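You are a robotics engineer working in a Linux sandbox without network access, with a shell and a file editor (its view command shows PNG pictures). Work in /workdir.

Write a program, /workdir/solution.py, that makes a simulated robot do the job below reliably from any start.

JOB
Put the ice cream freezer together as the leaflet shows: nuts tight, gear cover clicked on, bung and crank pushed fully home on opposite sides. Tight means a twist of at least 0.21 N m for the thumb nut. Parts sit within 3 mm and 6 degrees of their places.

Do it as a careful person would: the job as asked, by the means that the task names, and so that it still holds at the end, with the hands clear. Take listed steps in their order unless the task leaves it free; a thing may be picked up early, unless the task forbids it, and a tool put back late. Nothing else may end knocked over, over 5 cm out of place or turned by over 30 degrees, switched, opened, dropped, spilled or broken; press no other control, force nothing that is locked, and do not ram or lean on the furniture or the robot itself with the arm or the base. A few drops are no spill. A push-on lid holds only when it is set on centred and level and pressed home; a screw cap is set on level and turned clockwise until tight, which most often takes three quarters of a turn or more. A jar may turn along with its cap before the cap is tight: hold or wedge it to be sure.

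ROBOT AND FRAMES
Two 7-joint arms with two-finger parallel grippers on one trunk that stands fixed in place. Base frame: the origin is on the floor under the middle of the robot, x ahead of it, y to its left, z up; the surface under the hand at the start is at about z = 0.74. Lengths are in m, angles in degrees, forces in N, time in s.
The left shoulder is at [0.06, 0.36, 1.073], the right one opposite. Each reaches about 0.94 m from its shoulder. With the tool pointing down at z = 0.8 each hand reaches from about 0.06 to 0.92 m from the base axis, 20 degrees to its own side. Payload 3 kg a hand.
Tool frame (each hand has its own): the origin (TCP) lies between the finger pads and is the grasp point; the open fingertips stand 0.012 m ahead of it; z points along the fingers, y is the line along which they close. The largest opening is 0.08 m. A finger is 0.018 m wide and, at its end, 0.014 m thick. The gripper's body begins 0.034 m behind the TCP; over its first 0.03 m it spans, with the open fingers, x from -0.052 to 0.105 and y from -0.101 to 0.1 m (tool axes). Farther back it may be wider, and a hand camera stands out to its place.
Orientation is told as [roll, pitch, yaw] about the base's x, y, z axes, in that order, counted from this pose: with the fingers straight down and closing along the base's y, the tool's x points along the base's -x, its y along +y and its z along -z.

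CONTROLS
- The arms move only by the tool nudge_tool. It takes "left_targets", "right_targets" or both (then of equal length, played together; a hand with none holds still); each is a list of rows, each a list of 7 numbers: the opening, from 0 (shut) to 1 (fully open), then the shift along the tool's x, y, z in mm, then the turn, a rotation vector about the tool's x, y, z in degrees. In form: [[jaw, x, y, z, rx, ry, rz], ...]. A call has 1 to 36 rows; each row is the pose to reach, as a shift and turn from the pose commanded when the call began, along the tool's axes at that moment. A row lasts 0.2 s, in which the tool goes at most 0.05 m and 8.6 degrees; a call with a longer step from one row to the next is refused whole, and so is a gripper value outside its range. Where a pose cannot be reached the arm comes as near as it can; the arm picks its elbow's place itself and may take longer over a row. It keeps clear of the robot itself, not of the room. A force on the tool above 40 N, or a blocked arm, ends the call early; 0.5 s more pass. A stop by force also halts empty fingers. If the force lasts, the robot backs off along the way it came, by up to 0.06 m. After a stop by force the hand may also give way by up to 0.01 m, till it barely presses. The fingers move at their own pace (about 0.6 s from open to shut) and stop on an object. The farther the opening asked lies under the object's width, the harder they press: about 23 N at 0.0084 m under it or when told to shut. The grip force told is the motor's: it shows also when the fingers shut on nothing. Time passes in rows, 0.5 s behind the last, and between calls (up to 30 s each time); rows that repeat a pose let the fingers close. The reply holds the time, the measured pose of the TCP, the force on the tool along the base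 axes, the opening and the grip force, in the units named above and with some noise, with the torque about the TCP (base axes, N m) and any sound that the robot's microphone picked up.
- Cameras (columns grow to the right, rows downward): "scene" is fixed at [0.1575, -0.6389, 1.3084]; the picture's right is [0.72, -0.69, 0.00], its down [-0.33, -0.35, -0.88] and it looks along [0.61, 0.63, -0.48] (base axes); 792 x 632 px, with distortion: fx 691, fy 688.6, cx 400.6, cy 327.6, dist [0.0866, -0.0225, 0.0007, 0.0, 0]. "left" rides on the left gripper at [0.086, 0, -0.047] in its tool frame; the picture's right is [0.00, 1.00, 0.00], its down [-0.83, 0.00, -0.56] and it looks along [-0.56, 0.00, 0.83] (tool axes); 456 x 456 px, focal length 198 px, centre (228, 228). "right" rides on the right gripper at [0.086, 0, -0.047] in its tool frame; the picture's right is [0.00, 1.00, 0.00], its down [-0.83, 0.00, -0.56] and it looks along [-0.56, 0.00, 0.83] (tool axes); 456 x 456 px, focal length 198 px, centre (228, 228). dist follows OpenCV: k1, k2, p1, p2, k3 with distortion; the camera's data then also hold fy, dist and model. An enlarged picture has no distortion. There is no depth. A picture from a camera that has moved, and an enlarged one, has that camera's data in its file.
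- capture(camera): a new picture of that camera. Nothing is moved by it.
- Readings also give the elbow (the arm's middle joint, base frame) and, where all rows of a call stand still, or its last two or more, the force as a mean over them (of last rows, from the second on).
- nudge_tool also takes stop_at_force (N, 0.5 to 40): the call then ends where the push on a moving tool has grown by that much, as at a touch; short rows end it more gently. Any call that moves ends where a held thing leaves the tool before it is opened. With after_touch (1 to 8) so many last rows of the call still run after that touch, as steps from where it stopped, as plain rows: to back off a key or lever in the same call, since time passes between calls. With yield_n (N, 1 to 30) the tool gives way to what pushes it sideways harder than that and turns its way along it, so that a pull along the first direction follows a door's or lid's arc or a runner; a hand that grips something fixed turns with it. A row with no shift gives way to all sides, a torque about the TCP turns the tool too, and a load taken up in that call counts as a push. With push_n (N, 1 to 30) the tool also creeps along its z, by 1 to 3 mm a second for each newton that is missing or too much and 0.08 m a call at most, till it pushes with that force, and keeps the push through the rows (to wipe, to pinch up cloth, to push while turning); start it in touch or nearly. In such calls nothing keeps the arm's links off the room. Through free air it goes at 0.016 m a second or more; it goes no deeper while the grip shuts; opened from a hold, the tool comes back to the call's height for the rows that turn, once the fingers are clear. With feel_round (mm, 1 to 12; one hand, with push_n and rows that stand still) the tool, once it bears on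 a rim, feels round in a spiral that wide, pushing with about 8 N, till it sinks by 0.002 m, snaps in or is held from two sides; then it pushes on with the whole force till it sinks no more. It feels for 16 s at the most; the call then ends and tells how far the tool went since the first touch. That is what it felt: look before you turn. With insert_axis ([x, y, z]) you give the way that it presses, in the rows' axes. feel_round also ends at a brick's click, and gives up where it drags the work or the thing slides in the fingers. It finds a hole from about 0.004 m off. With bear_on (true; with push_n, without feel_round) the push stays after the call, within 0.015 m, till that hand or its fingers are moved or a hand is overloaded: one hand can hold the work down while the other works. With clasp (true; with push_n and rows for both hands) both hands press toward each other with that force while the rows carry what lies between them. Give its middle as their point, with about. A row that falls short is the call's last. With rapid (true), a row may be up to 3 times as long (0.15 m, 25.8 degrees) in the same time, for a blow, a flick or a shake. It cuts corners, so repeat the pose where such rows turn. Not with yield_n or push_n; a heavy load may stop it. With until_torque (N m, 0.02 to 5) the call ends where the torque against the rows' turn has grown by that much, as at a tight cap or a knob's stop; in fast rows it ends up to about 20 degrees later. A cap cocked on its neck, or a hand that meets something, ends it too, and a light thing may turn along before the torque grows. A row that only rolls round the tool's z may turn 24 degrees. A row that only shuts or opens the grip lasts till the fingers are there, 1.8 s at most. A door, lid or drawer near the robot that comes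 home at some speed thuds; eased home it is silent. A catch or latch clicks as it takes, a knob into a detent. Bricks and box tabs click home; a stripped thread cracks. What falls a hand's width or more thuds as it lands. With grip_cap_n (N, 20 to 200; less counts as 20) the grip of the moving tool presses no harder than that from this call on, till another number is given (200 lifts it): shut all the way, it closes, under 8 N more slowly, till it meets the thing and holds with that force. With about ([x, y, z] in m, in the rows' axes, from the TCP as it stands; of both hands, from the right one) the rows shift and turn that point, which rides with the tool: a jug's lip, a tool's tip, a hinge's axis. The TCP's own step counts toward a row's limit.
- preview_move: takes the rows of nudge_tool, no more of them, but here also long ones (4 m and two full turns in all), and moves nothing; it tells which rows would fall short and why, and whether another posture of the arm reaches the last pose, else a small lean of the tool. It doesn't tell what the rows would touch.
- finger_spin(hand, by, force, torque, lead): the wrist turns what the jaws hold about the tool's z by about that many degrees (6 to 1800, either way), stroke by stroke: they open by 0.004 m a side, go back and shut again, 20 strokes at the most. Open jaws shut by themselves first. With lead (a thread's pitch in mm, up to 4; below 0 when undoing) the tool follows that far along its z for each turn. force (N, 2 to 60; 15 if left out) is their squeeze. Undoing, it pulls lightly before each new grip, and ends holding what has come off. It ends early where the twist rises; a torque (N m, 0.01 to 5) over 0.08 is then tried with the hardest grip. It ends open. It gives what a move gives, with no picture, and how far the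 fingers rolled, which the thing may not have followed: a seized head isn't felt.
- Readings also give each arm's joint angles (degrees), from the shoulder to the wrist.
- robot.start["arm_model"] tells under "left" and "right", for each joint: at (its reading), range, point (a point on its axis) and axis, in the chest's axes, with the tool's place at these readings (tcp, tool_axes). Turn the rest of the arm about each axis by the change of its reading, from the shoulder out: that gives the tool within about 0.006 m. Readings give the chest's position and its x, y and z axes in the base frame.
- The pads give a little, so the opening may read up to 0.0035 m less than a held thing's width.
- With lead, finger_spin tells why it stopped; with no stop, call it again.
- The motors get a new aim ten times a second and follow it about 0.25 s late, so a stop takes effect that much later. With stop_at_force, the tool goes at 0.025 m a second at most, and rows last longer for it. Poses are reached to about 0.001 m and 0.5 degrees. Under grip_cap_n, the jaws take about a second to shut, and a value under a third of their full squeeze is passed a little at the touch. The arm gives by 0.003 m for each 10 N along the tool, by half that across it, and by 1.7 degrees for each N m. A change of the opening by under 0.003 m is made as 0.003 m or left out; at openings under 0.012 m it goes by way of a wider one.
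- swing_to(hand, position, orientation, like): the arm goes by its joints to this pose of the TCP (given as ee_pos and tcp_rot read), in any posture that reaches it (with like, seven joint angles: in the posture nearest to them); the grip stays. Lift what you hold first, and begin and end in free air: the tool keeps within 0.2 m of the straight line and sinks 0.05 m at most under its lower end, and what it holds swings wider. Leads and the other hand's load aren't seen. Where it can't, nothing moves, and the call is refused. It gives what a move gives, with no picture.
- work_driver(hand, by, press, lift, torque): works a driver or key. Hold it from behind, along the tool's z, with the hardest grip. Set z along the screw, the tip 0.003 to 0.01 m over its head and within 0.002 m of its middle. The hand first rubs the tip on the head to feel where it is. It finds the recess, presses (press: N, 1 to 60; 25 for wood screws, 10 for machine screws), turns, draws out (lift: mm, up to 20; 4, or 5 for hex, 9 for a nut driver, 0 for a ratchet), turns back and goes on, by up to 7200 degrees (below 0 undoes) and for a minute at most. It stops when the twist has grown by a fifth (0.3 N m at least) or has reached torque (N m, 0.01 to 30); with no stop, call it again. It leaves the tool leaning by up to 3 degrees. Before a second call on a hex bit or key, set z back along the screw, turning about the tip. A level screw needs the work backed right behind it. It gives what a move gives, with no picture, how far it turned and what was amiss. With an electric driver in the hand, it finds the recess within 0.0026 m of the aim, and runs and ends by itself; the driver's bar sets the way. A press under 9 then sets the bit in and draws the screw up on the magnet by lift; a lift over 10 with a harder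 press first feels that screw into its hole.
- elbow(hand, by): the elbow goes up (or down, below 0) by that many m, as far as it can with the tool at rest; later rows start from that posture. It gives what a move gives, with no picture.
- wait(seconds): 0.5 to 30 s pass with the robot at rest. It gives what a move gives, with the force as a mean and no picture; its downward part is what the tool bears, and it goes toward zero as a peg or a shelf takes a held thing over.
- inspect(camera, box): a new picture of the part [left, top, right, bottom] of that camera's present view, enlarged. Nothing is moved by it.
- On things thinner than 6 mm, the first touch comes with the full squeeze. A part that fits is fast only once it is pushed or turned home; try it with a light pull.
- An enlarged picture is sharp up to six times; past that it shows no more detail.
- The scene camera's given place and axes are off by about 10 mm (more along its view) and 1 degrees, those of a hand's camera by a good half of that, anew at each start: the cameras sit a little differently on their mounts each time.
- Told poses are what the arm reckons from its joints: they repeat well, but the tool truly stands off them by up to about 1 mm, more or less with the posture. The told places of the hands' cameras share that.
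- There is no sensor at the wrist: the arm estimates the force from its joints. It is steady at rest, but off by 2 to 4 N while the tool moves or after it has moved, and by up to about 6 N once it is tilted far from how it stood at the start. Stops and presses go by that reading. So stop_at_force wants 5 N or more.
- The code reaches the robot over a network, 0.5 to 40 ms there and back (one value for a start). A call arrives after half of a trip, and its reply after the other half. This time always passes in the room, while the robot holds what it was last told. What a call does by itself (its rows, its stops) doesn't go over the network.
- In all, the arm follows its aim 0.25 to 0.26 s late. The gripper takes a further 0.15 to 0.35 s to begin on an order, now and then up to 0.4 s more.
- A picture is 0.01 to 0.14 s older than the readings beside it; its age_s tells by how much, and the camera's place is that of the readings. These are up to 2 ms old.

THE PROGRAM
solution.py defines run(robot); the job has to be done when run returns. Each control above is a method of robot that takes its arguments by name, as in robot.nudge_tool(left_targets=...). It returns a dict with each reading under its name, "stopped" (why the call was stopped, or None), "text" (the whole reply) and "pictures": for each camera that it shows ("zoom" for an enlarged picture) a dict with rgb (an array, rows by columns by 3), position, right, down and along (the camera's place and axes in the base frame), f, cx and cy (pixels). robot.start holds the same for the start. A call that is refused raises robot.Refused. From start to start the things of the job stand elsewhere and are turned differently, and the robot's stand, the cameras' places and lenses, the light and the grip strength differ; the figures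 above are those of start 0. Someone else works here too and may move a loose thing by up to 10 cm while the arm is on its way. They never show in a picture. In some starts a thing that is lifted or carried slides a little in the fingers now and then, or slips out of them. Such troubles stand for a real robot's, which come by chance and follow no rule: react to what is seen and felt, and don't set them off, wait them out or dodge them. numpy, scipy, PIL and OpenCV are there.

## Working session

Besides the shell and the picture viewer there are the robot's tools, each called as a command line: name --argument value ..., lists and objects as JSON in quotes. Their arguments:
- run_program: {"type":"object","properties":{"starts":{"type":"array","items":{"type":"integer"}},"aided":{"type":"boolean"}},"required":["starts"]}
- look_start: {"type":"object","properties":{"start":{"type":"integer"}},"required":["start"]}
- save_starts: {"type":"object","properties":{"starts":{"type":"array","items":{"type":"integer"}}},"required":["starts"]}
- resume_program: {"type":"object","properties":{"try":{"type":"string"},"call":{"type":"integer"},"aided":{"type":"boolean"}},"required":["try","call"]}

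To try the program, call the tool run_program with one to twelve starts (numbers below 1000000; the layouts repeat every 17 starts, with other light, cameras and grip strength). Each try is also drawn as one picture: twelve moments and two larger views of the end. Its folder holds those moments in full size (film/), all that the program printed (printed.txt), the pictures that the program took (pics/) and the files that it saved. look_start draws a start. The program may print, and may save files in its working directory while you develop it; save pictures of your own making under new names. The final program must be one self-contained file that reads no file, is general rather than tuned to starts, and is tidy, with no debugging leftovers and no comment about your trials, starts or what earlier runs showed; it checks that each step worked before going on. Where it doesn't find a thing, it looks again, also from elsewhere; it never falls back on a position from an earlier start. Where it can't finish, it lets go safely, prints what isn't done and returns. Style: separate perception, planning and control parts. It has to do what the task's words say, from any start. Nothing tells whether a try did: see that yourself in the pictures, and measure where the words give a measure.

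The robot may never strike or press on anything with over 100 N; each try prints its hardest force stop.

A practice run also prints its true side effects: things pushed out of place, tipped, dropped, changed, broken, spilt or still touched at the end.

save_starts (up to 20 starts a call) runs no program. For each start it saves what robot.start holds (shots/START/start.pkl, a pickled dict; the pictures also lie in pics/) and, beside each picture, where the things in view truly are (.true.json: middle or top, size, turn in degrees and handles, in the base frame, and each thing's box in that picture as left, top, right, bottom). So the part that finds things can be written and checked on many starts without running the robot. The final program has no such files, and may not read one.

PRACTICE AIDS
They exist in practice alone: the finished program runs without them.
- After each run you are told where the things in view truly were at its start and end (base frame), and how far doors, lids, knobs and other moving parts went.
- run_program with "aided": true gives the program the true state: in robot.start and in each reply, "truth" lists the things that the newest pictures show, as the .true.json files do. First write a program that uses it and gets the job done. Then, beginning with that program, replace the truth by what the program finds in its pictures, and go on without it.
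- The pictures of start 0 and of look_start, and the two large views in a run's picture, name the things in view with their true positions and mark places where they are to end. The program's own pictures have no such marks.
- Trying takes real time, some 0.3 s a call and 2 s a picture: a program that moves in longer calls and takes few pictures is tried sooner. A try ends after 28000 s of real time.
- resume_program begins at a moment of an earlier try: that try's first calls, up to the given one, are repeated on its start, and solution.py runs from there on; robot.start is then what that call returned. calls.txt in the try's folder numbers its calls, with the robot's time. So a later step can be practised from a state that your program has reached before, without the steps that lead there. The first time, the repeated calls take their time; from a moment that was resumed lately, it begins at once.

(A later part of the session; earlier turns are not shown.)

```bash
cd /workdir/dev; cat p3_perception.py
```

```text
# ----------------------------------------------------------------------------
# Perception: finds the parts in the hand cameras' pictures by colour and edges
# ----------------------------------------------------------------------------

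SIDES = ("left", "right")
TABLE = 0.74
TABLE_AREA = (0.52, 1.10, -0.53, 0.73)
CAMERA = pose((0.086, 0, -0.047), np.c_[Y, unit((-0.827, 0, -0.562)), unit((-0.562, 0, 0.827))])
CAMERA_SIZE, CAMERA_FOCAL = 456, 198.0
MOUNT_SPREAD = np.array([5 * MM] * 3 + [0.01] * 3)
ARM_SPREAD = 0.4 * MM
CHANCE = 0.3
COLOURS = ("wood", "brass", "green", "red", "steel", "dark")


def spread(xy=0.0, z=0.0, tilt=0.0, yaw=0.0):
    """How far a pose may be off, given in mm and degrees."""
    return np.r_[np.broadcast_to(xy, 2) * MM, z * MM, np.radians(np.broadcast_to(tilt, 2)), np.radians(yaw)] + 1e-6


def lattice(one_way, other_way, reach):
    """Shifts along two directions, 2 mm apart."""
    ticks = np.arange(-reach, reach + MM, 2 * MM)
    return np.array([a * one_way + b * other_way for a in ticks for b in ticks])


def ramp(value, low, high):
    return np.clip((value - low) / (high - low), 0, 1)


@dataclass(eq=False)
class Thing:
    """A part and what is known of its place. It rests on its carrier: the table, a hand or a part.

    It looks the same after a turn by its period (0: any turn). Its mark is a patch of plain colour
    to search for. It usually lies in its rest; after a fall it may lie turned by one of its tumbles.
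    The edges of a landmark help to place its carrier.
    """

    name: str
    shape: Shape
    period: float = 0
    mark: tuple = (0, 0, 0)
    mark_radius: float = 0
    mark_colour: str = ""
    tumbles: tuple = ()
    rest: np.ndarray = field(default_factory=pose)
    landmark: bool = False
    carrier: object = None
    local: np.ndarray = None

    @property
    def known(self):
        return self.local is not None and getattr(self.carrier, "known", True)

    @property
    def pose(self):
        return self.local if self.carrier is None else self.carrier.pose @ self.local

    @property
    def position(self):
        return self.pose[:3, 3]

    @property
    def spot(self):
        """Where its mark is."""
        return apply(self.pose, np.array(self.mark) * MM)

    @property
    def outline(self):
        return apply(self.pose, np.vstack(self.shape.hulls()))

    @property
    def yaw(self):
        return heading(self.pose @ inverse(self.rest))

    @property
    def rests(self):
        corners = np.vstack(self.shape.hulls())
        return [self.rest] + [moved(turned, -apply(turned, corners)[:, 2].min() * Z) for turned in self.tumbles]

    @property
    def tumbled(self):
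        """Whether it lies loose, but not in its usual rest on the table."""
        base = self.pose @ inverse(self.rest)
        return self.carrier is None and (lean(base) > 4 or abs(base[2, 3] - TABLE) > 3 * MM)

    @property
    def holder(self):
        """The side of the hand that holds it, if any."""
        return getattr(self.carrier, "side", None)

    @property
    def kind(self):
        return self.name.split()[-1]

    def put(self, where, carrier=None):
        self.carrier = carrier
        self.local = where if carrier is None else inverse(carrier.pose) @ where

    def lying(self, x, y, yaw, rest=None):
        """Its pose on the table, with its mark at x, y."""
        rest = self.rest if rest is None else rest
        mark = apply(rest, np.array(self.mark) * MM)
        return flat(x, y, TABLE, yaw) @ shift(-mark[0], -mark[1]) @ rest


def make_things():
    def tipped(*angles, spins=(0,)):
        return tuple(turn(Y, angle) @ turn(Z, spin) for angle in angles for spin in spins)

    things = [
        Thing("tub", tub_shape(), 360, (0, 0, 120), 70, "wood"),
        Thing("frame", frame_shape(), 360, (0, 0, 12), 34, "green", tipped(176)),
        Thing("cover", cover_shape(), 0, (0, 0, 22), 30, "green", tipped(128, 180)),
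        Thing("crank", crank_shape(), 360, (60, 0, -72), 12, "red", (turn(X, -90),), shift(z=12 * MM) @ turn(X, 90)),
        Thing("block", block_shape(), 90, (0, 0, 21), 42, "wood"),
        Thing("dasher", dasher_shape(), 180, (0, 0, 66), 30, "wood", tipped(90, spins=range(0, 180, 30)), shift(z=4 * MM)),
        Thing("can", can_shape(), 0, (0, 0, 140), 40, "dark", tipped(90)),
        Thing("lid", lid_shape(), 0, (0, 0, 12), 46, "steel", tipped(155, 180)),
        Thing("gear", gear_shape(), 90, (0, 0, 8), 26, "brass", tipped(133, spins=(0, 45)) + tipped(180)),
        Thing("bung", bung_shape(), 360, (-4, 0, 16), 11, "wood", tipped(-90)),
        Thing("first nut", nut_shape(), 0, (0, 0, 13), 12, "brass", tipped(90, 180)),
        Thing("second nut", nut_shape(), 0, (0, 0, 13), 12, "brass", tipped(90, 180)),
    ]
    for name, side in (("first stud", 1), ("second stud", -1)):
        things.append(Thing(name, stud_shape(), landmark=True, carrier=things[0], local=shift(y=side * STUD_SPAN * MM)))
    return {thing.name: thing for thing in things}


@dataclass(eq=False)
class Stance:
    """Where the hands stood for some pictures, and how far the camera's arm was truly off."""

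    side: str
    tools: dict
    gaps: dict
    offset: np.ndarray = field(default_factory=lambda: np.zeros(3))


class View:
    """One picture, with its colour and edge maps."""

    def __init__(self, picture, stance):
        self.stance, self.side = stance, stance.side
        self.rgb = np.asarray(picture["rgb"])
        axes = Rotation.from_matrix(np.c_[picture["right"], picture["down"], picture["along"]]).as_matrix()
        self.told = pose(picture["position"], axes)
        self.focal, self.centre = picture["f"], np.array([picture["cx"], picture["cy"]]) - 0.5
        self.size = np.array(self.rgb.shape[1::-1])
        self.image = cv2.GaussianBlur(16 * np.sqrt(self.rgb.astype(np.float32) + 4), (0, 0), 0.8)
        self.noise = float(np.median(np.linalg.norm(self.image[::3, 2::3] - self.image[::3, :-2:3], axis=2))) / 2
        self.table_colour = None
        self._colours, self._edges, self._reduced = None, None, {}

    def reduced(self, factor):
        """The same picture with fewer pixels."""
        if factor <= 1:
            return self
        if factor not in self._reduced:
            size = self.size // factor
            rgb = cv2.resize(self.rgb[:size[1] * factor, :size[0] * factor], size, interpolation=cv2.INTER_AREA)
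            cx, cy = (self.centre + 0.5) / factor
            right, down, along, position = self.told[:3].T
            view = View(dict(rgb=rgb, right=right, down=down, along=along, position=position,
                             f=self.focal / factor, cx=cx, cy=cy), self.stance)
            view.table_colour, view.noise = self.table_colour, self.noise
            self._reduced[factor] = view
        return self._reduced[factor]

    def logs(self):
        """Red against green, blue against green, and brightness."""
        v = np.log(cv2.GaussianBlur(self.rgb.astype(np.float32), (0, 0), 0.7) + 6)
        return np.dstack([v[..., 0] - v[..., 1], v[..., 2] - v[..., 1], v.max(2)])

    def colour(self, name):
        if self._colours is None:
            logs = self.logs()
            a, b = logs[..., 0] - self.table_colour[0], logs[..., 1] - self.table_colour[1]
            bare = (abs(a) < 0.04) & (abs(b) < 0.04)
            light = logs[..., 2] - (np.median(logs[..., 2][bare]) if bare.mean() > 0.05 else self.table_colour[2])
            red = ramp(a + b, 0.3, 0.55)
            grey = ramp(a - b, 0.04, 0.1) * (1 - ramp(a - b, 0.3, 0.45)) * ramp(a, -0.04, 0.0)
            maps = {
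                "wood": ramp(a, 0.08, 0.16) * ramp(-b, 0.1, 0.2) * (1 - ramp(-a - b, 0.25, 0.45)) * (1 - red),
                "brass": ramp(a, -0.02, 0.06) * ramp(-b, 0.15, 0.3) * ramp(-a - b, 0.08, 0.22),
                "green": ramp(-a, 0.02, 0.12) * ramp(-b, 0.05, 0.13),
                "red": red,
                "steel": grey * ramp(light, -0.45, -0.15),
                "dark": grey * ramp(-light, 0.1, 0.45),
            }
            maps["brass"] = np.maximum(maps["brass"], 0.5 * ramp(self.rgb[..., :2].min(2), 235, 250))
            self._colours = {key: (255 * value).astype(np.uint8) for key, value in maps.items()}
        return self._colours[name]

    def edge_maps(self):
        """How strong an edge runs near each pixel, for eight directions of its normal."""
        if self._edges is None:
            gx, gy = (cv2.Sobel(self.image, cv2.CV_32F, i, 1 - i, scale=1 / 8) for i in (1, 0))
            xx, xy, yy = (gx * gx).sum(2), (gx * gy).sum(2), (gy * gy).sum(2)
            angles = np.arange(8) * np.pi / 8
            along = [np.sqrt(np.maximum(c * c * xx + 2 * c * s * xy + s * s * yy, 0))
                     for c, s in zip(np.cos(angles), np.sin(angles))]
            maps = [np.sqrt(ramp(along[k] - along[k - 4], 1.5 * self.noise, 1.5 * self.noise + 14)) for k in range(8)]
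            self._edges = np.array([cv2.GaussianBlur(255 * m, (0, 0), 1.2) for m in maps]).astype(np.uint8)
        return self._edges

    def pixels(self, local):
        return local[..., :2] / np.maximum(local[..., 2:], 1e-3) * self.focal + self.centre

    def inside(self, uv, margin=3):
        return ((uv >= margin) & (uv < self.size - 1 - margin)).all(-1)

    def lookup(self, uv):
        at = np.clip(np.rint(uv), 0, self.size - 1).astype(int)
        return at[..., 1], at[..., 0]


@dataclass
class Edges:
    """The edges of one part as measured in one picture."""

    thing: Thing
    view: View
    points: np.ndarray
    pixels: np.ndarray
    normals: np.ndarray
    found: np.ndarray
    scale: float


class Scene:
    """What is known of all parts and of the cameras' true places on the hands."""

    def __init__(self):
        self.things = make_things()
        self.mounts = {side: np.zeros(6) for side in SIDES}
        self.table_colours = {}

    def __getitem__(self, name):
        return self.things[name]

    def known(self, but=()):
        return [thing for thing in self.things.values() if thing.known and thing not in but]

    def pieces(self, thing):
        """The part and what it carries, each with its pose in the part's frame."""
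        carried = {other: other.local for other in self.things.values() if other.carrier is thing}
        return {thing: np.eye(4), **carried}

    def view(self, picture, stance):
        view = View(picture, stance)
        if view.side not in self.table_colours:
            grid = np.mgrid[0.55:0.9:0.005, -0.5:0.7:0.005].reshape(2, -1).T
            uv = self.project(view, np.c_[grid, np.full(len(grid), TABLE)])
            samples = view.logs()[view.lookup(uv[view.inside(uv) & (uv[:, 1] < 0.6 * view.size[1])])]
            self.table_colours[view.side] = np.median(samples, axis=0)
        view.table_colour = self.table_colours[view.side]
        return view

    def camera(self, view):
        return moved(view.told @ twist(self.mounts[view.side]), view.stance.offset)

    def project(self, view, points):
        return view.pixels(apply(inverse(self.camera(view)), points))

    def tool(self, view, side):
        tool = view.stance.tools[side]
        return moved(tool, view.stance.offset) if side == view.side else tool

    def pose_in(self, view, thing):
        return self.tool(view, thing.holder) @ thing.local if thing.holder else thing.pose

    def solids(self, view, but=()):
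        found = [(thing.shape, self.pose_in(view, thing)) for thing in self.known(but)]
        for side in SIDES:
            found.append((hand_shape(round(view.stance.gaps[side], 3), side != view.side), self.tool(view, side)))
        return found

    def visible(self, view, thing, where, points):
        """Which of the part's points show in the picture when it stands there."""
        eye, world = self.camera(view)[:3, 3], apply(where, points)
        seen = view.inside(self.project(view, world))
        pieces = self.pieces(thing)
        for shape, at in [(piece.shape, where @ local) for piece, local in pieces.items()] + self.solids(view, pieces):
            if seen.any():
                back = inverse(at)
                seen[seen] = ~shape.hides(apply(back, world[seen]), apply(back, eye))
        return seen

    def edge_points(self, view, thing, where):
        eye, found = self.camera(view)[:3, 3], []
        for piece, local in self.pieces(thing).items():
            if piece is thing or piece.landmark:
                points, tangents = piece.shape.edges(apply(inverse(where @ local), eye))
                found.append((apply(local, points), tangents @ local[:3, :3].T))
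        points, tangents = map(np.vstack, zip(*found))
        seen = self.visible(view, thing, where, points)
        return points[seen], tangents[seen]

    def face_points(self, view, thing, where):
        points, normals, colours = thing.shape.skin()
        toward = unit(apply(inverse(where), self.camera(view)[:3, 3]) - points)
        facing = np.random.RandomState(0).permutation(np.flatnonzero((toward * normals).sum(1) > 0.3))
        chosen = np.concatenate([facing[colours[facing] == name][:150] for name in COLOURS])
        chosen = chosen[self.visible(view, thing, where, points[chosen])]
        return points[chosen], colours[chosen]

    def normals(self, view, where, points, tangents):
        uv = self.project(view, apply(where, points))
        along = unit(self.project(view, apply(where, points + 0.1 * MM * tangents)) - uv)
        return uv, np.c_[-along[:, 1], along[:, 0]]

    def scale(self, view, point):
        """Pixels to the metre at that point."""
        return view.focal / max(apply(inverse(self.camera(view)), point)[2], 0.02)

    # Searching

    def seeds(self, thing, views, count, step=4 * MM):
        """The places on the table that best show the colour of the part's mark."""
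        x0, x1, y0, y1 = TABLE_AREA
        grid = np.moveaxis(np.mgrid[x0:x1:step, y0:y1:step], 0, -1)
        height = TABLE + apply(thing.rest, np.array(thing.mark) * MM)[2]
        points = np.dstack([grid, np.full(grid.shape[:2], height)])
        total, weight = np.zeros(grid.shape[:2]), np.zeros(grid.shape[:2])
        for view in views:
            covered = np.zeros(view.rgb.shape[:2], np.uint8)
            for shape, at in self.solids(view, but=[thing]):
                for corners in shape.hulls():
                    local = apply(inverse(self.camera(view)) @ at, corners)
                    if (local[:, 2] > 0.01).sum() > 2:
                        hull = cv2.convexHull(view.pixels(local[local[:, 2] > 0.01]).astype(np.int32))
                        cv2.fillConvexPoly(covered, hull, 1)
            uv = self.project(view, points)
            at = view.lookup(uv)
            usable = view.inside(uv) & (covered[at] == 0)
            total += usable * view.colour(thing.mark_colour)[at] / 255
            weight += usable
        evidence = total / (weight + 0.3)
        radius = thing.mark_radius * MM / step
        evidence = cv2.GaussianBlur(evidence, (0, 0), 0.6 * radius) - 0.5 * cv2.GaussianBlur(evidence, (0, 0), 1.6 * radius)
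< truncated lines 345-416 >
..., views, where, np.zeros((1, 3)))[0]))

    def find_dasher(self, views):
        """Looks for the dasher upright in its block."""
        dasher, block = self["dasher"], self["block"]
        dasher.put(None)
        if block.known:
            views = self.best_views(views, block.position + 0.1 * Z, 3)
            dasher.put(self.search_near(dasher, views, block.position[:2]), block)
            self.fit({dasher: spread(xy=1, yaw=10)}, views, (3, 2, 1))
            if self.agreement(dasher, views)[0] < 0.35:
                dasher.put(None)
        return dasher.known

    def identify(self, thing, views, place):
        """Finds out from close pictures whether and how the part lies near that place."""
        found = []
        for rest in thing.rests:
            thing.put(self.search_near(thing, views, place, 0.5 * thing.shape.ball()[1], rest))
            self.fit({thing: spread(xy=10, z=6, tilt=8, yaw=15)}, views, (4, 3, 2, 1.5, 1, 0.7))
            hits, count = self.edge_hits(thing, views)
            found.append((hits - 0.55 * count, thing.pose))
        thing.put(max(found, key=lambda option: option[0])[1])
        if not thing.tumbled:
            thing.put(thing.lying(*thing.spot[:2], thing.yaw))
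        if not self.shows(thing, views):
            thing.put(None)
        return thing.known

    def confirm(self, thing, views, reach=8 * MM, angle=12):
        """Measures a part on the table anew; tells whether it still lies about where it was."""
        before, rest = thing.pose, moved(thing.pose, -TABLE * Z)
        yaws = np.arange(-angle, angle + 1, 4) if thing.period or thing.tumbled else [0]
        place, yaw = self.best_near(thing, views, thing.spot[:2], reach, yaws, rest)
        thing.put(thing.lying(*place, yaw, rest), thing.carrier)
        self.fit({thing: self.on_table(thing)}, views, (4, 2.5, 1.5, 0.8), arm_spread=1e-6)
        if not self.shows(thing, views):
            thing.put(before, thing.carrier)
            return False
        return True

    def track(self, thing, views, freedom, turns=(), offsets=np.zeros((1, 3)), enough=0.85):
        """Measures a part near its pose; tells whether it shows there.

        Where too few of its edges fit, the best of these other poses and shifts take over if they fit clearly better.
        """
        def refit(where):
            thing.put(where, thing.carrier)
            self.fit({thing: freedom}, views, (3, 2, 1, 0.6), arm_spread=1e-6)
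            hits, count = self.edge_hits(thing, views)
            return hits - CHANCE * count, hits > enough * count > 0, thing.pose

        before = thing.pose
        support, sure, best = refit(before)
        if turns and not sure:
            support = 1.12 * max(support, 0) + 3
            scores = np.array([self.match(thing, views, where, offsets) for where in turns])
            for i in np.argsort(-scores.max(1))[:3]:
                other, sure, where = refit(moved(turns[i], offsets[scores[i].argmax()]))
                if other > support:
                    support, best = other, where
        thing.put(best, thing.carrier)
        if not self.shows(thing, views):
            thing.put(before, thing.carrier)
            return False
        return True

    def track_tub(self, views, reach):
        """Measures the tub, which may have slid that far."""
        tub = self["tub"]
        tub.put(tub.lying(*tub.position[:2], tub.yaw))
        if not reach:
            return self.track(tub, views, spread(xy=1.5, z=1, tilt=0.3, yaw=0.7))
        turns = [tub.pose @ turn(Z, angle) for angle in np.linspace(-500, 500, 9) * reach]
        freedom = spread(xy=3, z=1, tilt=0.3, yaw=2)
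        return self.track(tub, views, freedom, turns, lattice(X, Y, reach), 0.8) and self.agreement(tub, views)[0] > 0.58

    def track_load(self, thing, views):
        """Measures how a part sits between the fingers, where it may have slid or swung."""
        tool = thing.carrier.pose
        turns = [tool @ turn(Y, angle) @ thing.local for angle in range(-30, 31, 6)]
        freedom = spread(xy=(1.5, 0.5), z=1.0, tilt=(1.0, 3.0), yaw=2.0)
        return self.track(thing, views, freedom, turns, lattice(tool[:3, 0], tool[:3, 2], 12 * MM))

    def track_fitted(self, thing, views, way=None):
        """Measures a part on the tub: across its seat and, if its way in is given, along that."""
        freedom = spread(xy=1.5, z=0.3, yaw=3 if thing.period else 0)
        if way is None:
            return self.track(thing, views, freedom)
        freedom[:3] += 2 * MM * abs(way)
        turns = [thing.pose @ turn(Z, angle) for angle in (range(-42, 45, 6) if 0 < thing.period < 360 else [0])]
        across = lattice(*np.linalg.svd([way])[2][1:], 2 * MM)
        return self.track(thing, views, freedom, turns, np.vstack([across + depth * MM * way for depth in np.arange(-30, 3, 1.5)]))

    def shows(self, thing, views):
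        edges, colour = self.agreement(thing, views)
        return edges > 0.65 or (edges > 0.5 and colour > 0.3)

    def best_views(self, views, point, count):
        showing = [view for view in views if view.inside(self.project(view, point), 12)]
        return sorted(showing, key=lambda view: -self.scale(view, point))[:count]

    @staticmethod
    def on_table(thing):
        return spread(xy=10, yaw=15 if thing.period or thing.tumbled else 0)

    # Fitting

    def measure(self, view, thing, reach):
        """Finds the part's edges in the picture, at most this many mm from where they are expected."""
        where = self.pose_in(view, thing)
        points, tangents = self.edge_points(view, thing, where)
        if len(points) < 6:
            return None
        uv, normals = self.normals(view, where, points, tangents)
        scale = self.scale(view, apply(where, points.mean(0)))
        span = int(max(2, reach * MM * scale)) + 1
        steps = np.arange(-span - 1, span + 2)
        profile = 0
        for aside in range(-2, 3):
            at = uv[:, None] + steps[None, :, None] * normals[:, None] + aside * normals[:, None, ::-1] * (1, -1)
            profile = profile + cv2.remap(view.image, at.astype(np.float32), None, cv2.INTER_LINEAR,
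                                          borderMode=cv2.BORDER_REPLICATE) / 5
        slope, steps = np.linalg.norm(profile[:, 2:] - profile[:, :-2], axis=2) / 2, steps[2:-2]
        before, here, after = slope[:, :-2], slope[:, 1:-1], slope[:, 2:]
        peak = (here > before) & (here >= after) & (here > 0.7 + 1.5 * view.noise)
        merit = peak * np.sqrt(here) * np.exp(-0.5 * (steps / (0.6 * span)) ** 2)
        at = np.arange(len(points)), merit.argmax(1)
        fine = np.clip(0.5 * (before[at] - after[at]) / (before[at] - 2 * here[at] + after[at] - 1e-6), -0.5, 0.5)
        return Edges(thing, view, points, uv + (steps[at[1]] + fine)[:, None] * normals, normals, merit[at] > 0, scale)

    def misses(self, edges):
        """How far the model's edges lie from the measured ones, in m."""
        world = apply(self.pose_in(edges.view, edges.thing), edges.points)
        return ((self.project(edges.view, world) - edges.pixels) * edges.normals).sum(1) / edges.scale

    def fit(self, spreads, views, reaches, calibrate=False, arm_spread=ARM_SPREAD):
        """Moves the parts, within their spreads, onto their edges in the pictures.

        A held part moves in its hand's frame. With calibrate, the cameras' mounts are fitted too.
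        """
        things, stances = list(spreads), list(dict.fromkeys(view.stance for view in views))
        columns = {thing: 12 + 6 * i + np.arange(6) for i, thing in enumerate(things)}
        columns.update({stance: 12 + 6 * len(things) + 3 * i + np.arange(3) for i, stance in enumerate(stances)})
        columns.update({side: 6 * i + np.arange(6) for i, side in enumerate(SIDES)})
        mount_spread = MOUNT_SPREAD if calibrate else [1e-7] * 6
        prior = np.diag(np.concatenate([mount_spread, mount_spread, *spreads.values(), [arm_spread] * 3 * len(stances)]) ** -2.0)
        gone = np.concatenate([np.zeros(12 + 6 * len(things))] + [stance.offset for stance in stances])
        for reach in reaches:
            measured = [edges for view in views for thing in things if (edges := self.measure(view, thing, reach))]
            for loosening in (3.0, 1.5, 1.0):
                weight, pull = prior.copy(), -prior @ gone
                for edges in measured:
                    used, jacobian = self.jacobian(edges, columns)
                    miss = self.misses(edges)
                    grain = max(0.15 * MM, 0.4 / edges.scale)
                    trust = edges.found / (1 + (miss / loosening / max(1.5 * grain, reach * MM / 3)) ** 2) ** 2
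                    trust /= grain ** 2 * (2 + len(miss) / 30)
                    weight[np.ix_(used, used)] += jacobian.T @ (jacobian * trust[:, None])
                    pull[used] -= jacobian.T @ (trust * miss)
                step = np.linalg.solve(weight, pull)
                gone += step
                for side in SIDES:
                    self.mounts[side] = self.mounts[side] + calibrate * step[columns[side]]
                for stance in stances:
                    stance.offset = stance.offset + step[columns[stance]]
                for thing in things:
                    if thing.holder:
                        thing.local = twist(step[columns[thing]]) @ thing.local
                    else:
                        at = pose(thing.position)
                        thing.put(at @ twist(step[columns[thing]]) @ inverse(at) @ thing.pose, thing.carrier)

    def jacobian(self, edges, columns):
        view, thing = edges.view, edges.thing
        camera, where = self.camera(view), self.pose_in(view, thing)
        world = apply(where, edges.points)
        local = apply(inverse(camera), world)
        across = np.c_[edges.normals, -(edges.normals * local[:, :2]).sum(1) / local[:, 2]]
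        across *= view.focal / local[:, 2:] / edges.scale
        way = across @ camera[:3, :3].T
        pivot = self.tool(view, thing.holder) if thing.holder else pose(where[:3, 3])
        jacobian = np.c_[way @ pivot[:3, :3], np.cross(world - pivot[:3, 3], way) @ pivot[:3, :3],
                         -across, -np.cross(local, across), -way * (thing.holder != view.side)]
        return np.r_[columns[thing], columns[view.side], columns[view.stance]], jacobian

    def edge_hits(self, thing, views):
        """How many points of the part's edges the pictures bear out, and how many show; far ones count less."""
        hits = count = 0.0
        for view in views:
            if edges := self.measure(view, thing, 1.0):
                near = abs(self.misses(edges)) < max(0.6 * MM, 0.9 / edges.scale)
                weight = min(edges.scale / 2000, 1)
                hits, count = hits + weight * (edges.found & near).sum(), count + weight * len(near)
        return hits, count

    def face_hits(self, thing, views):
        """The same for the colours of its faces."""
        hits = count = 0.0
        for view in views:
            where = self.pose_in(view, thing)
            faces, colours = self.face_points(view, thing, where)
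            rows, columns = view.lookup(self.project(view, apply(where, faces)))
            weight = min(self.scale(view, apply(where, thing.shape.ball()[0])) / 2000, 1)
            hits += weight * sum(view.colour(name)[row, column] / 255 for name, row, column in zip(colours, rows, columns))
            count += weight * len(faces)
        return hits, count

    def agreement(self, thing, views):
        """The shares of the part's edges and of its faces that the pictures bear out."""
        return tuple(hits / (count + 2.5) for hits, count in (self.edge_hits(thing, views), self.face_hits(thing, views)))

    def align(self, things, views):
        """Shifts each stance till its pictures fit the parts best."""
        offsets = lattice(X, Y, 10 * MM)
        for stance in dict.fromkeys(view.stance for view in views):
            own = [view for view in views if view.stance is stance]
            scores = sum(self.match(thing, own, thing.pose, offsets) for thing in things)
            stance.offset = stance.offset - offsets[scores.argmax()]

    def calibrate(self, things, views):
        """Learns where the cameras truly sit from parts seen in several stances; tells whether all pictures agree."""
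        spreads = {thing: self.on_table(thing) for thing in things}
        for _ in range(3):
            self.align(things, views)
            self.fit(spreads, views, (3, 2, 1), arm_spread=5 * MM)
            self.fit(spreads, views, (2, 2, 2, 1, 1, 0.7), calibrate=True)
            counts = [np.sum([self.edge_hits(thing, [view]) for thing in things], axis=0) for view in views]
            if all(hits >= 0.58 * count for hits, count in counts):
                return True
        return False

    def find_tub(self, views):
        """Finds the tub and a first guess of the cameras' mounts; tells whether it was found."""
        tub = self["tub"]
        tub.put(None)
        for place in self.seeds(tub, views, 1):
            showing = self.best_views(views, np.r_[place, TABLE + 0.12], 12)
            stances = {view.stance: [other for other in showing if other.stance is view.stance] for view in showing}
            poses = [self.search_near(tub, group[:1], place) for group in stances.values()]
            yaws = np.array([heading(where) for where in poses])
            agreeing = abs(wrap(yaws[:, None] - yaws)) < 10
            yaw = yaws[agreeing.sum(1).argmax()]
            places = np.array([self.best_near(tub, group[:1], place, 30 * MM, [yaw])[0] for group in stances.values()])
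            tub.put(flat(*np.median(places, axis=0), TABLE, yaw))
            for stance, seen_at in zip(stances, places):
                stance.offset = np.r_[tub.position[:2] - seen_at, 0]
            spreads = {tub: self.on_table(tub)}
            self.fit(spreads, showing, (6, 4, 3, 2), arm_spread=10 * MM)
            self.count_staves(showing)
            self.fit(spreads, showing, (3, 2, 1), calibrate=True)
            if min(self.agreement(tub, showing)) < 0.4:
                tub.put(None)
        return tub.known


def box_round(points, margin=8 * MM):
    """The square of a hand camera's view that holds these points (in its frame); None if none shows."""
    points = points[points[:, 2] > 0.03]
    uv = points[:, :2] / points[:, 2:] * CAMERA_FOCAL + CAMERA_SIZE / 2
    if not ((uv > 0) & (uv < CAMERA_SIZE)).all(1).any():
        return None
    low, high = np.clip(uv.min(0), 0, CAMERA_SIZE), np.clip(uv.max(0), 0, CAMERA_SIZE)
    half = int(np.clip((high - low).max() / 2 + CAMERA_FOCAL * margin / points[:, 2].mean(), CAMERA_SIZE / 12, CAMERA_SIZE / 2))
    middle = np.clip(np.rint((low + high) / 2), half, CAMERA_SIZE - half)
    return [*(middle - half), *(middle + half)]
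```

```bash
cd /workdir/dev; sed -n 343,420p p3_perception.py
```

```text
        radius = thing.mark_radius * MM / step
        evidence = cv2.GaussianBlur(evidence, (0, 0), 0.6 * radius) - 0.5 * cv2.GaussianBlur(evidence, (0, 0), 1.6 * radius)
        found = []
        while len(found) < count and evidence.max() > 0.05:
            at = np.unravel_index(evidence.argmax(), evidence.shape)
            found.append(grid[at])
            evidence[np.linalg.norm(grid - grid[at], axis=2) < max(thing.mark_radius, 18) * MM] = 0
        return found

    def suspects(self, thing, views, near):
        """The places where a lost part is likeliest to lie."""
        return sorted(self.seeds(thing, views, 3), key=lambda place: np.linalg.norm(place - near))[:2]

    def match(self, thing, views, where, offsets):
        """How well edges and colours fit the part there, for each of the shifts."""
        total, weight = np.zeros(len(offsets)), 0.0
        for view in views:
            view = view.reduced(round(self.scale(view, apply(where, thing.shape.ball()[0])) / 900))
            points, tangents = self.edge_points(view, thing, where)
            if len(points) < 12:
                continue
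            normals = self.normals(view, where, points, tangents)[1]
            bins = np.rint(np.arctan2(normals[:, 1], normals[:, 0]) * 8 / np.pi).astype(int) % 8
            rows, columns = view.lookup(self.project(view, apply(where, points) + offsets[:, None]))
            score = view.edge_maps()[bins, rows, columns].mean(1) / 255
            faces, colours = self.face_points(view, thing, where)
            rows, columns = view.lookup(self.project(view, apply(where, faces) + offsets[:, None]))
            for name in set(colours):
                chosen = colours == name
                score += 0.5 * view.colour(name)[rows[:, chosen], columns[:, chosen]].sum(1) / 255 / len(faces)
            share = len(points) * min(self.scale(view, where[:3, 3]), 1500)
            total, weight = total + share * score, weight + share
        return total / (weight + 1e-9)

    def best_near(self, thing, views, place, reach, yaws, rest=None):
        """The best place and yaw on the table for the part, with its mark within reach of that place."""
        ticks = np.linspace(-reach, reach, 2 * int(np.clip(reach / (2.5 * MM), 2, 16)) + 1)
        offsets = np.array([(x, y, 0) for x in ticks for y in ticks])
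        scores = np.array([self.match(thing, views, thing.lying(*place, yaw, rest), offsets) for yaw in yaws])
        i, k = np.unravel_index(scores.argmax(), scores.shape)
        return place + offsets[k, :2], yaws[i]

    def search_near(self, thing, views, place, reach=10 * MM, rest=None):
        period = thing.period if rest is None or abs(rest[2, 2]) > 0.99 else 360
        reach = max(0.5 * thing.mark_radius * MM, reach)
        place, yaw = self.best_near(thing, views, place, reach, np.arange(0, period or 1, 10), rest)
        place, yaw = self.best_near(thing, views, place, 6 * MM, yaw + np.arange(-6, 7, 2) if period else [0], rest)
        return thing.lying(*place, yaw, rest)

    def find(self, thing, views):
        """Searches the whole table for the part; tells whether it was found."""
        thing.put(None)
        best, best_score = None, 0.0
        for place in self.seeds(thing, views, 4):
            where = self.search_near(thing, self.best_views(views, np.r_[place, TABLE], 3), place)
            thing.put(where)
            self.fit({thing: self.on_table(thing)}, views, (3, 2, 1))
            if thing.name == "tub":
                self.count_staves(views)
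                self.fit({thing: self.on_table(thing)}, views, (3, 2, 1))
            edges, colour = self.agreement(thing, views)
            if edges > 0.4 and colour > 0.4 and edges + 0.5 * colour > best_score:
                best, best_score = thing.pose, edges + 0.5 * colour
            thing.put(None)
            if best_score > 1.1:
                break
        thing.put(best)
        return thing.known

    def count_staves(self, views):
        """Turns the tub by whole staves till its lugs and its spout fit best."""
        tub = self["tub"]
        turns = [tub.pose @ turn(Z, 22.5 * k) for k in range(16)]
        tub.put(max(turns, key=lambda where: self.match(tub, views, where, np.zeros((1, 3)))[0]))

    def find_dasher(self, views):
        """Looks for the dasher upright in its block."""
        dasher, block = self["dasher"], self["block"]
```

```bash
cd /workdir/dev; cat p4_planning.py
```

```text
# ----------------------------------------------------------------------------
# Planning: what an arm can reach, how far it stays from things, and its ways
# ----------------------------------------------------------------------------

SHOULDERS = {"left": np.array([0.06, 0.36, 1.073]), "right": np.array([0.06, -0.36, 1.073])}
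UPPER_ARM, FOREARM, WRIST_OFFSET, HAND_LENGTH = 0.3266, 0.3928, 0.088, 0.207
ROLL_MIDDLE, ROLL_RANGE = -45.0, 164.0
DOWN = pose(axes=np.diag([-1.0, 1.0, -1.0]))
FULL_GAP = 0.08
TUB_FOOT = 0.065
HOVER, ABOVE_ALL = 0.07, 1.0
PASSING_PLAY = 0.014
MEETING_POINTS = [(0.63, y, z) for y in (-0.2, 0.04, 0.28) for z in (0.94, 1.02, 1.1)]


def tool_pose(position, yaw=0.0, pitch=0.0, roll=0.0):
    return pose(position) @ turn(Z, yaw) @ turn(Y, pitch) @ turn(X, roll) @ DOWN


def aimed_at(point, distance, yaw, pitch=0.0):
    """The tool pose from which the hand's camera looks at the point."""
    axes = tool_pose((0, 0, 0), yaw, pitch)
    return moved(axes, point - apply(axes @ CAMERA, distance * Z))


@dataclass
class Posture:
    """The arm behind a tool pose, with its elbow up. Each link is two ends and a radius."""

    links: list
    slack: float
    swivel: float
    bend: float
    roll: float

    @classmethod
    def of(cls, side, tool):
        shoulder, axis = SHOULDERS[side], tool[:3, 2]
        flange = tool[:3, 3] - HAND_LENGTH * axis
        forearm = unit(unit(flange - shoulder) - 0.3 * Z)
        for _ in range(4):
            across = unit(forearm - (forearm @ axis) * axis)
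            wrist = flange - WRIST_OFFSET * across
            span, way = np.linalg.norm(wrist - shoulder), unit(wrist - shoulder)
            ahead = min((UPPER_ARM ** 2 - FOREARM ** 2 + span ** 2) / (2 * span), UPPER_ARM)
            up = unit(Z - way[2] * way)
            elbow = shoulder + ahead * way + np.sqrt(max(UPPER_ARM ** 2 - ahead ** 2, 0)) * up
            link = unit(wrist - elbow)
            forearm = unit(link - 0.215 * unit(up - (up @ link) * link))
        sideways = np.cross(way, up)
        swivel = np.degrees(np.arctan2(axis @ sideways, axis @ np.cross(forearm, sideways)))
        bend = np.degrees(np.arccos(np.clip(forearm @ axis, -1, 1)))
        mirror = -1 if side == "left" else 1
        roll = mirror * np.degrees(np.arctan2(across @ tool[:3, 1], -across @ tool[:3, 0]))
        inward = mirror * np.cross(across, axis)
        links = [(flange, wrist, 0.06), (wrist, wrist - FOREARM * forearm, 0.065),
                 (wrist + 0.08 * inward, wrist - 0.3 * forearm + 0.06 * inward, 0.07)]
        return cls(links, UPPER_ARM + FOREARM - span, swivel, bend, wrap(roll - ROLL_MIDDLE))

    def possible(self, margin=1.0):
        return (self.slack > 2 * MM + 6 * MM * margin and abs(self.roll) < ROLL_RANGE - 10 * margin
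                and self.bend > 6 + 10 * margin and abs(self.swivel) < 130 - 15 * margin)

    @property
    def strain(self):
        return ramp(-self.slack, -0.04, 0) ** 2 + ramp(abs(self.roll), 110, ROLL_RANGE) ** 2 + ramp(-self.bend, -35, -10) ** 2


def distance_to_link(points, a, b):
    share = np.clip((points - a) @ (b - a) / ((b - a) @ (b - a)), 0, 1)
    return np.linalg.norm(points - a - share[:, None] * (b - a), axis=1)


class Surroundings:
    """Everything that one hand has to keep clear of, as points, and the tool poses that led to trouble."""

    FAR = 0.04

    def __init__(self, solids, shunned=()):
        self.clouds, self.shunned = [], shunned
        for shape, where in solids:
            centre, radius = shape.ball()
            self.clouds.append((apply(where, shape.skin(6 * MM)[0]), apply(where, centre), radius))

    def near(self, centre, radius):
        clouds = [points for points, middle, size in self.clouds if np.linalg.norm(middle - centre) < size + radius + self.FAR]
        points = np.vstack(clouds + [np.empty((0, 3))])
        return points[np.linalg.norm(points - centre, axis=1) < radius + self.FAR]

    def room_for(self, shape, where):
        centre, radius = shape.ball()
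        points = self.near(apply(where, centre), radius)
        return float(np.min(shape.distance(apply(inverse(where), points)), initial=self.FAR))

    def room_for_arm(self, side, tool, gap):
        hand, arm = hand_shape(round(gap, 3)), Posture.of(side, tool)
        body = apply(tool, np.vstack(hand.hulls()[6:]))
        room = min(self.room_for(hand, tool), body[:, 2].min() - TABLE)
        for a, b, radius in arm.links:
            points = self.near((a + b) / 2, np.linalg.norm(b - a) / 2 + radius)
            room = min(room, np.min(distance_to_link(points, a, b), initial=min(a[2], b[2]) - TABLE) - radius)
        return room


def spin_between(start, goal):
    """How much of the turn from one pose to the other goes about the vertical."""
    _, _, z, w = Rotation.from_matrix(goal[:3, :3] @ start[:3, :3].T).as_quat()
    return wrap(2 * np.degrees(np.arctan2(z, w)))


def way_out(tool):
    """The way in which the open hand leaves a part: straight up, or backwards if the hand lies rather flat."""
    return Z if lean(tool @ DOWN) < 43 else -tool[:3, 2]


def upright(tool):
    return tool_pose(tool[:3, 3], spin_between(DOWN, tool))


def sweep(start, goal, step, angle, laps=0):
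    """Poses from start to goal: along a line, turning about the vertical and leaning over evenly."""
    spin = spin_between(start, goal) + 360 * laps
    tip = rotation_of(turn(Z, -spin) @ pose(axes=goal[:3, :3] @ start[:3, :3].T))
    way = goal[:3, 3] - start[:3, 3]
    count = max(1, int(np.ceil(max(np.linalg.norm(way) / step, np.hypot(spin, np.linalg.norm(tip)) / angle))))
    return [pose(start[:3, 3] + share * way) @ turn(Z, share * spin) @ turn(tip, share) @ pose(axes=start[:3, :3])
            for share in np.arange(1, count + 1) / count]


def way_between(side, start, goal, step=0.015, angle=4.0):
    """The sweep that turns the way round that the wrist allows."""
    def winding(laps):
        rolls = [Posture.of(side, tool).roll for tool in [start] + sweep(start, goal, 0.1, 30, laps)]
        return abs(np.unwrap(rolls, period=360)).max() + abs(laps)

    return sweep(start, goal, step, angle, min((0, 1, -1), key=winding))


def lifted(side, tool, height):
    """The tool raised to at least that height, and drawn in as far as the arm needs."""
    tool = moved(tool, max(height - tool[2, 3], 0) * Z)
    inward = unit((SHOULDERS[side] - tool[:3, 3]) * (1, 1, 0))
    return moved(tool, inward * max(15 * MM - Posture.of(side, tool).slack, 0) * 1.2)


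def route_corners(side, start, goal):
    """Ways worth trying, the simplest first: straight, lifted, and lifted with the hand upright."""
    yield [start, goal]
    for height in np.arange(min(start[2, 3], goal[2, 3]) + 0.04, 1.27, 0.04):
        first, last = lifted(side, start, height), lifted(side, goal, height)
        yield [start, first, last, goal]
        if max(lean(start @ DOWN), lean(goal @ DOWN)) > 12:
            yield [start, first, lifted(side, upright(first), height), lifted(side, upright(last), height), last, goal]


def split_at_descent(start, poses):
    """The poses before the tool begins to sink among the parts, and those from there on."""
    heights = np.array([tool[2, 3] for tool in [start] + poses])
    sinking = np.flatnonzero((heights[1:] < ABOVE_ALL) & (np.diff(heights) < -2 * MM))
    count = sinking[0] if len(sinking) else len(poses)
    return poses[:count], poses[count:]


class Router:
    """Finds a clear way for a hand and its load."""

    def __init__(self, side, start, goal, gap, load, surroundings):
        self.side, self.start, self.goal = side, start, goal
        self.gap, self.load, self.surroundings = gap, load, surroundings
        self.ends = [(tool[:3, 3], self.room(tool)) for tool in (start, goal)]
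        self.least_bend = min([22.0] + [Posture.of(side, tool).bend - 4 for tool in (start, goal)])

    def room(self, tool):
        free = self.surroundings.room_for_arm(self.side, tool, self.gap)
        return min(free, self.surroundings.room_for(self.load.shape, tool @ self.load.local)) if self.load else free

    def legs(self, corners):
        return [way_between(self.side, a, b) for a, b in zip(corners, corners[1:]) if not np.allclose(a, b, atol=1e-4)]

    def margin(self, tool):
        """The share of the wanted room that is left at this pose."""
        arm = Posture.of(self.side, tool)
        if not arm.possible(0) or arm.bend < self.least_bend:
            return 0.0
        wanted = min([15 * MM] + [free - 0.3 * abs(free) + 0.05 * np.linalg.norm(tool[:3, 3] - end) for end, free in self.ends])
        return min(1 + (self.room(tool) - wanted) / (abs(wanted) + MM), 1.0)

    def best(self, ways):
        """The first of the ways with all the wanted room, else the one with the most."""
        best, best_margin = None, 0.3
        for corners in ways:
            least = 1.0
            for tool in itertools.chain(*self.legs(corners)):
                if (least := min(least, self.margin(tool))) <= best_margin:
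                    break
            else:
                best, best_margin = corners, least
                if least == 1.0:
                    break
        return best

    def step_aside(self, tool):
        """A pose near the tool from which the way up is clear."""
        asides = [moved(tool, reach * turn(Z, angle)[:3, 0] + 0.02 * Z) for reach in (0.03, 0.07) for angle in range(0, 360, 45)]
        way = self.best([tool, aside, lifted(self.side, aside, ABOVE_ALL)] for aside in [tool] + asides)
        return way[1] if way else tool

    def ways(self):
        yield from route_corners(self.side, self.start, self.goal)
        for corners in route_corners(self.side, self.step_aside(self.start), self.step_aside(self.goal)):
            yield [self.start, *corners, self.goal]

    def plan(self):
        """The poses along the way; None if there is no way."""
        corners = self.best(self.ways())
        return corners and [tool for leg in self.legs(corners) for tool in leg[:-1:2] + leg[-1:]]


@dataclass
class Grasp:
    """A tool pose in a part's frame, the part's width there and the opening to come with.

    A makeshift grasp only serves to move the part on the table.
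    """

    tool: np.ndarray
    width: float
    opening: float
    cost: float = 0.0
    makeshift: bool = False


def usual_grasps(thing):
    def made(point, yaws, pitches, width, opening, cost=0.0, makeshift=False):
        return [Grasp(inverse(thing.rest) @ tool_pose(np.array(point) * MM, yaw, pitch), width * MM, opening * MM,
                      cost + abs(pitch - pitches[0]) / 20, makeshift) for yaw in yaws for pitch in pitches]

    def round_about(grasps, angles):
        return [replace(grasp, tool=turn(Z, angle) @ grasp.tool) for angle in angles for grasp in grasps]

    anyway, square_on, both_ways = range(0, 360, 15), range(0, 360, 90), (0, 180)
    if thing.kind == "tub":
        return (round_about(made((0, 84, 150), both_ways, (0,), 12, 44), np.arange(16) * 22.5)
                + round_about(made((104, 0, 179), both_ways, (0,), 28, 48, 1), (0, 90, -90)))
    if thing.kind == "can":
        return round_about(made((0, 45.2, 134), both_ways, (0, -12, -24, -34), 4, 20), anyway)
    if thing.kind == "dasher":
        return made((0, 0, 187), square_on, (0, -10, -18, -25, -32, -40), 6.9, 30)
    if thing.kind == "lid":
        return made((0, 0, 31), anyway, (0, -15, 15, -25), 30, 50)
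    if thing.kind == "frame":
        return [grasp for x in (47, 60, 76) for grasp in made((x, 0, 20), both_ways, (0, -15, 15), 22, 40, (x - 47) / 8)]
    if thing.kind == "nut":
        return made((0, 0, 13.5), anyway, (0,), 27, 48) + made((0, 0, 16), anyway, (20, -20, 32), 27, 48, 2, True)
    if thing.kind == "gear":
        return made((0, 0, 23), square_on, (0, -15, 15, -25, 25), 19.2, 36)
    if thing.kind == "cover":
        return made((0, 0, 42), anyway, (0, -12, -24, -32), 24, 46)
    if thing.kind == "bung":
        return made((-13, 0, 16.5), (180,), (40, 34), 20, 40) + made((-9, 0, 15), both_ways, (0, 20, -20, 35), 20, 40, 2, True)
    return made((8, 0, 15), (180,), (0, -10, -20), 24, 42) + made((9, 0, 17), (0,), (10, 20, 0, 30), 24, 42, 1)


def pinches(thing):
    """Where the jaws can shut on the part: poses with y across it, each with the part's width there and an opening."""
    def made(point, width, opening, turns):
        return [(turned @ pose(np.array(point) * MM), width * MM, opening * MM) for turned in turns]

    anyway = [turn(Z, angle) for angle in range(0, 360, 15)]
    round_peg = [shift(z=10 * MM) @ turn(X, angle) for angle in (0, 90)]
    return {
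        "bung": made((-9, 0, 0), 20, 36, round_peg) + made((13, 0, 0), 12, 28, round_peg),
        "can": made((0, 45.2, 131), 4, 22, anyway),
        "dasher": made((0, 0, 132), 9, 26, anyway[:12]) + made((0, 0, 148), 9, 26, anyway[:12]),
        "lid": made((0, 49, 3), 5, 20, anyway) + made((0, 0, 23), 30, 46, anyway[:12]),
        "frame": made((78, 0, 12), 22, 38, anyway[:1]) + made((95, 0, 12), 22, 38, anyway[:1]),
        "nut": made((0, 0, 9), 27, 42, anyway[:12]),
        "gear": made((0, 0, 2), 57, 72, anyway[:12]) + made((0, 0, 17), 19.2, 34, anyway[:12:6]),
        "cover": made((0, 0, 9), 74, 80, anyway[:12]) + made((0, 0, 36), 24, 40, anyway[:12]),
        "crank": made((48, -72, 0), 24, 40, [turn(X, 90)]) + made((10, 0, 0), 24, 40, [turn(X, 90)]),
    }[thing.kind]


def stays_off(shape, tool, gap):
    """Whether the hand, at this pose in the part's frame, touches the part with its pads at most."""
    return hand_shape(round(max(gap + 4 * MM, 12 * MM), 3)).distance(apply(inverse(tool), shape.skin(6 * MM)[0])).min() > MM


def lowest(tool, gap):
    """How far the hand stays above the table."""
    return apply(tool, np.vstack(hand_shape(round(gap, 3)).hulls()))[:, 2].min() - TABLE


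def grasps_at(thing, where):
    """All the grasps that the part allows when it lies like that."""
    found = []
    for pinch, width, opening in pinches(thing):
        if abs((where @ pinch)[2, 1]) > 0.18:
            continue
        for pitch, flip in itertools.product(range(0, 360, 15), (0, 180)):
            for depth in (0, 4, 8):
                tool = pinch @ turn(Y, pitch) @ turn(Z, flip) @ shift(z=-depth * MM)
                if lowest(where @ tool, opening) < 1.2 * MM:
                    continue
                ways = where[:3, :3].T @ way_out(where @ tool), -tool[:3, 2]
                if stays_off(thing.shape, tool, width) and all(
                        stays_off(thing.shape, moved(tool, distance * way), opening) for way in ways for distance in (0.012, 0.03)):
                    cost = depth / 8 + lean(where @ tool @ DOWN) / 60 + 5 * abs((where @ pinch)[2, 1]) + 10 * max(width - 0.05, 0)
                    found.append(Grasp(tool, width, opening, cost, True))
                    break
    return found


def grasps_for(thing):
    return grasps_at(thing, thing.pose) if thing.tumbled else usual_grasps(thing)


def tool_cost(side, tools, gap, surroundings):
    """How awkward these tool poses are; infinite if one is out of reach or lacks room."""
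    arms = [Posture.of(side, tool) for tool in tools]
    if not all(arm.possible() for arm in arms) or lowest(tools[0], gap) < 0:
        return np.inf
    room = min(surroundings.room_for_arm(side, tool, gap) for tool in tools)
    if room < 3 * MM:
        return np.inf
    farthest = max(apply(tool, np.vstack(hand_shape(FULL_GAP).hulls()))[:, 0].max() for tool in tools)
    troubles = sum(distance < 0.09 and angle < 25 for distance, angle in (apart(tools[0], tool) for tool in surroundings.shunned))
    return 2 * max(arm.strain for arm in arms) + 2 * ramp(-room, -0.02, 0) ** 2 + 50 * max(farthest - 0.93, 0) + 2 * troubles


@dataclass
class Choice:
    """A hand and a grasp that bring a part to a goal, and the tool poses on its first and last stretch.

    Where the other hand has to pick the part up, the giver's goal is where the hands meet.
    """

    side: str
    grasp: Grasp
    goal: np.ndarray
    cost: float
    tools: list
    giver: "Choice" = None

    def blocked_by(self, shape, where):
        surroundings = Surroundings([(shape, where)])
        room = min(surroundings.room_for_arm(self.side, tool, self.grasp.opening) for tool in self.tools)
        return room < 0.012 or bool(self.giver and self.giver.blocked_by(shape, where))


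def stretch(tool, approach=None):
    """Poses on the hand's way to this one: with a load along the approach, without one along its way out."""
    approach = HOVER * way_out(tool) if approach is None else approach
    return [moved(tool, share * approach) for share in (0, 1, 0.5)]


class GraspPlanner:
    """Chooses among a part's grasps in given surroundings."""

    def __init__(self, grasps, surroundings, sides=SIDES):
        self.grasps, self.surroundings, self.sides, self.costs = grasps, surroundings, sides, {}

    def cost(self, side, tools, gap):
        key = side, *np.round(np.r_[tools[0][:3].ravel(), tools[1][:3, 3], gap], 3)
        if key not in self.costs:
            self.costs[key] = tool_cost(side, tools, gap, self.surroundings)
        return self.costs[key]

    def choose(self, start, goals, approach=0.04 * Z):
        """The best way to bring the part from the start (None: anywhere) to one of the goals; None if there is none."""
        best, least = None, np.inf
        for side, grasp in itertools.product(self.sides, self.grasps if goals else []):
            tool = (goals[0] if start is None else start) @ grasp.tool
            base, first = grasp.cost + 3 * abs(tool[1, 3] - SHOULDERS[side][1]), []
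            if base < least and start is not None:
                base += self.cost(side, first := stretch(tool), grasp.opening)
            for goal in goals if base < least else []:
                last = stretch(goal @ grasp.tool, approach)
                total = base + apart(tool, last[0])[1] / 300
                if total < least and (total := total + self.cost(side, last, grasp.width + 0.012)) < least:
                    best, least = Choice(side, grasp, goal, total, first + last), total
        return best

    def access(self, where):
        """The best way to take the part where it is."""
        return self.choose(where, [where])


def other_side(side):
    return SIDES[1 - SIDES.index(side)]


def hands_fit(giving, taking):
    """Whether two hands can hold a part at once, and come and go along their axes."""
    for still, moving in ((giving, taking), (taking, giving)):
        holder = Surroundings([(hand_shape(round(still.width, 3)), still.tool)])
        for gap, back in itertools.product((moving.width, min(moving.width + PASSING_PLAY, FULL_GAP)), (0, 0.015, 0.04)):
            if holder.room_for(hand_shape(round(gap, 3)), moving.tool @ shift(z=-back)) < 4 * MM:
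                return False
    return True


def meeting_for(pick, taking, surroundings):
    """The best pose in which to hold the part out to the other hand; None if there is none."""
    grasps, options = {pick.side: pick.grasp, other_side(pick.side): taking}, []
    for yaw, pitch, roll in itertools.product(range(0, 360, 15), (30, 50, 70, 90, 110), range(0, 360, 30)):
        turned = tool_pose((0, 0, 0), yaw, pitch) @ turn(Z, roll) @ inverse(pick.grasp.tool)
        left, right = ((turned @ grasps[side].tool)[:3, 2] for side in SIDES)
        if right[1] - left[1] < 0.7 or max(left[2], right[2]) > 0.4:
            continue
        for point in MEETING_POINTS:
            arms = [Posture.of(side, pose(point) @ turned @ grasps[side].tool) for side in SIDES]
            if all(arm.possible(1.2) for arm in arms):
                options.append((sum(arm.strain + (arm.swivel / 90) ** 2 for arm in arms) + 5 * point[2], pose(point) @ turned))
    for _, where in sorted(options, key=lambda option: option[0]):
        ways = {side: stretch(where @ grasp.tool, -HOVER * (where @ grasp.tool)[:3, 2]) for side, grasp in grasps.items()}
        if min(surroundings.room_for_arm(side, tool, FULL_GAP) for side in SIDES for tool in ways[side]) > 0.025:
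            if np.isfinite(sum(tool_cost(side, ways[side], FULL_GAP, surroundings) for side in SIDES)):
                return where
    return None


def plan_handover(where, giving, taking, surroundings, finish):
    """Picks the part up with one of the first grasps and takes it over with one of the second; None if that fails.

    Finish chooses, with a planner for the taking hand, where the part goes from there.
    """
    picks = [GraspPlanner([grasp], surroundings, [side]).access(where) for grasp in giving for side in SIDES]
    pairs = [(pick.cost + grasp.cost + pick.grasp.tool[:3, 2] @ grasp.tool[:3, 2], pick, grasp)
             for pick in filter(None, picks) for grasp in taking]
    fitting = ((pick, grasp) for _, pick, grasp in sorted(pairs, key=lambda pair: pair[0])[:3000] if hands_fit(pick.grasp, grasp))
    for pick, grasp in itertools.islice(fitting, 30):
        meeting = meeting_for(pick, grasp, surroundings)
        if meeting is not None and (choice := finish(GraspPlanner([grasp], surroundings, [other_side(pick.side)]))):
            return replace(choice, giver=replace(pick, goal=meeting))
    return None


def free_places(thing, taken):
    """Places for the part on the table, within easy reach and away from the taken points; the nearest first."""
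    grid = np.mgrid[0.55:0.8:0.02, -0.46:0.64:0.02].reshape(2, -1).T
    size = np.linalg.norm((thing.outline - thing.spot)[:, :2], axis=1).max()
    room = cKDTree(taken[:, :2]).query(grid)[0] - size
    usable = (room > 0.015) & (grid[:, 0] - size > TABLE_AREA[0] + 0.02)
    merit = np.linalg.norm(grid - thing.spot[:2], axis=1) - 3 * np.minimum(room, 0.05)
    return [grid[i] for i in np.argsort(merit) if usable[i]]


def drag_twist(start, goal, hold):
    """The twist on a grip that drags the tub from start to goal, as a lever of its friction."""
    spin, way = np.radians(spin_between(start, goal)), goal[:3, 3] - start[:3, 3]
    levers = [np.cross(where[:3, :3] @ hold[:3, 3], way)[2] for where in [start] + sweep(start, goal, 0.04, 20)]
    return np.abs(TUB_FOOT ** 2 * spin - np.array(levers)).max() / np.hypot(np.linalg.norm(way), TUB_FOOT * spin)
```

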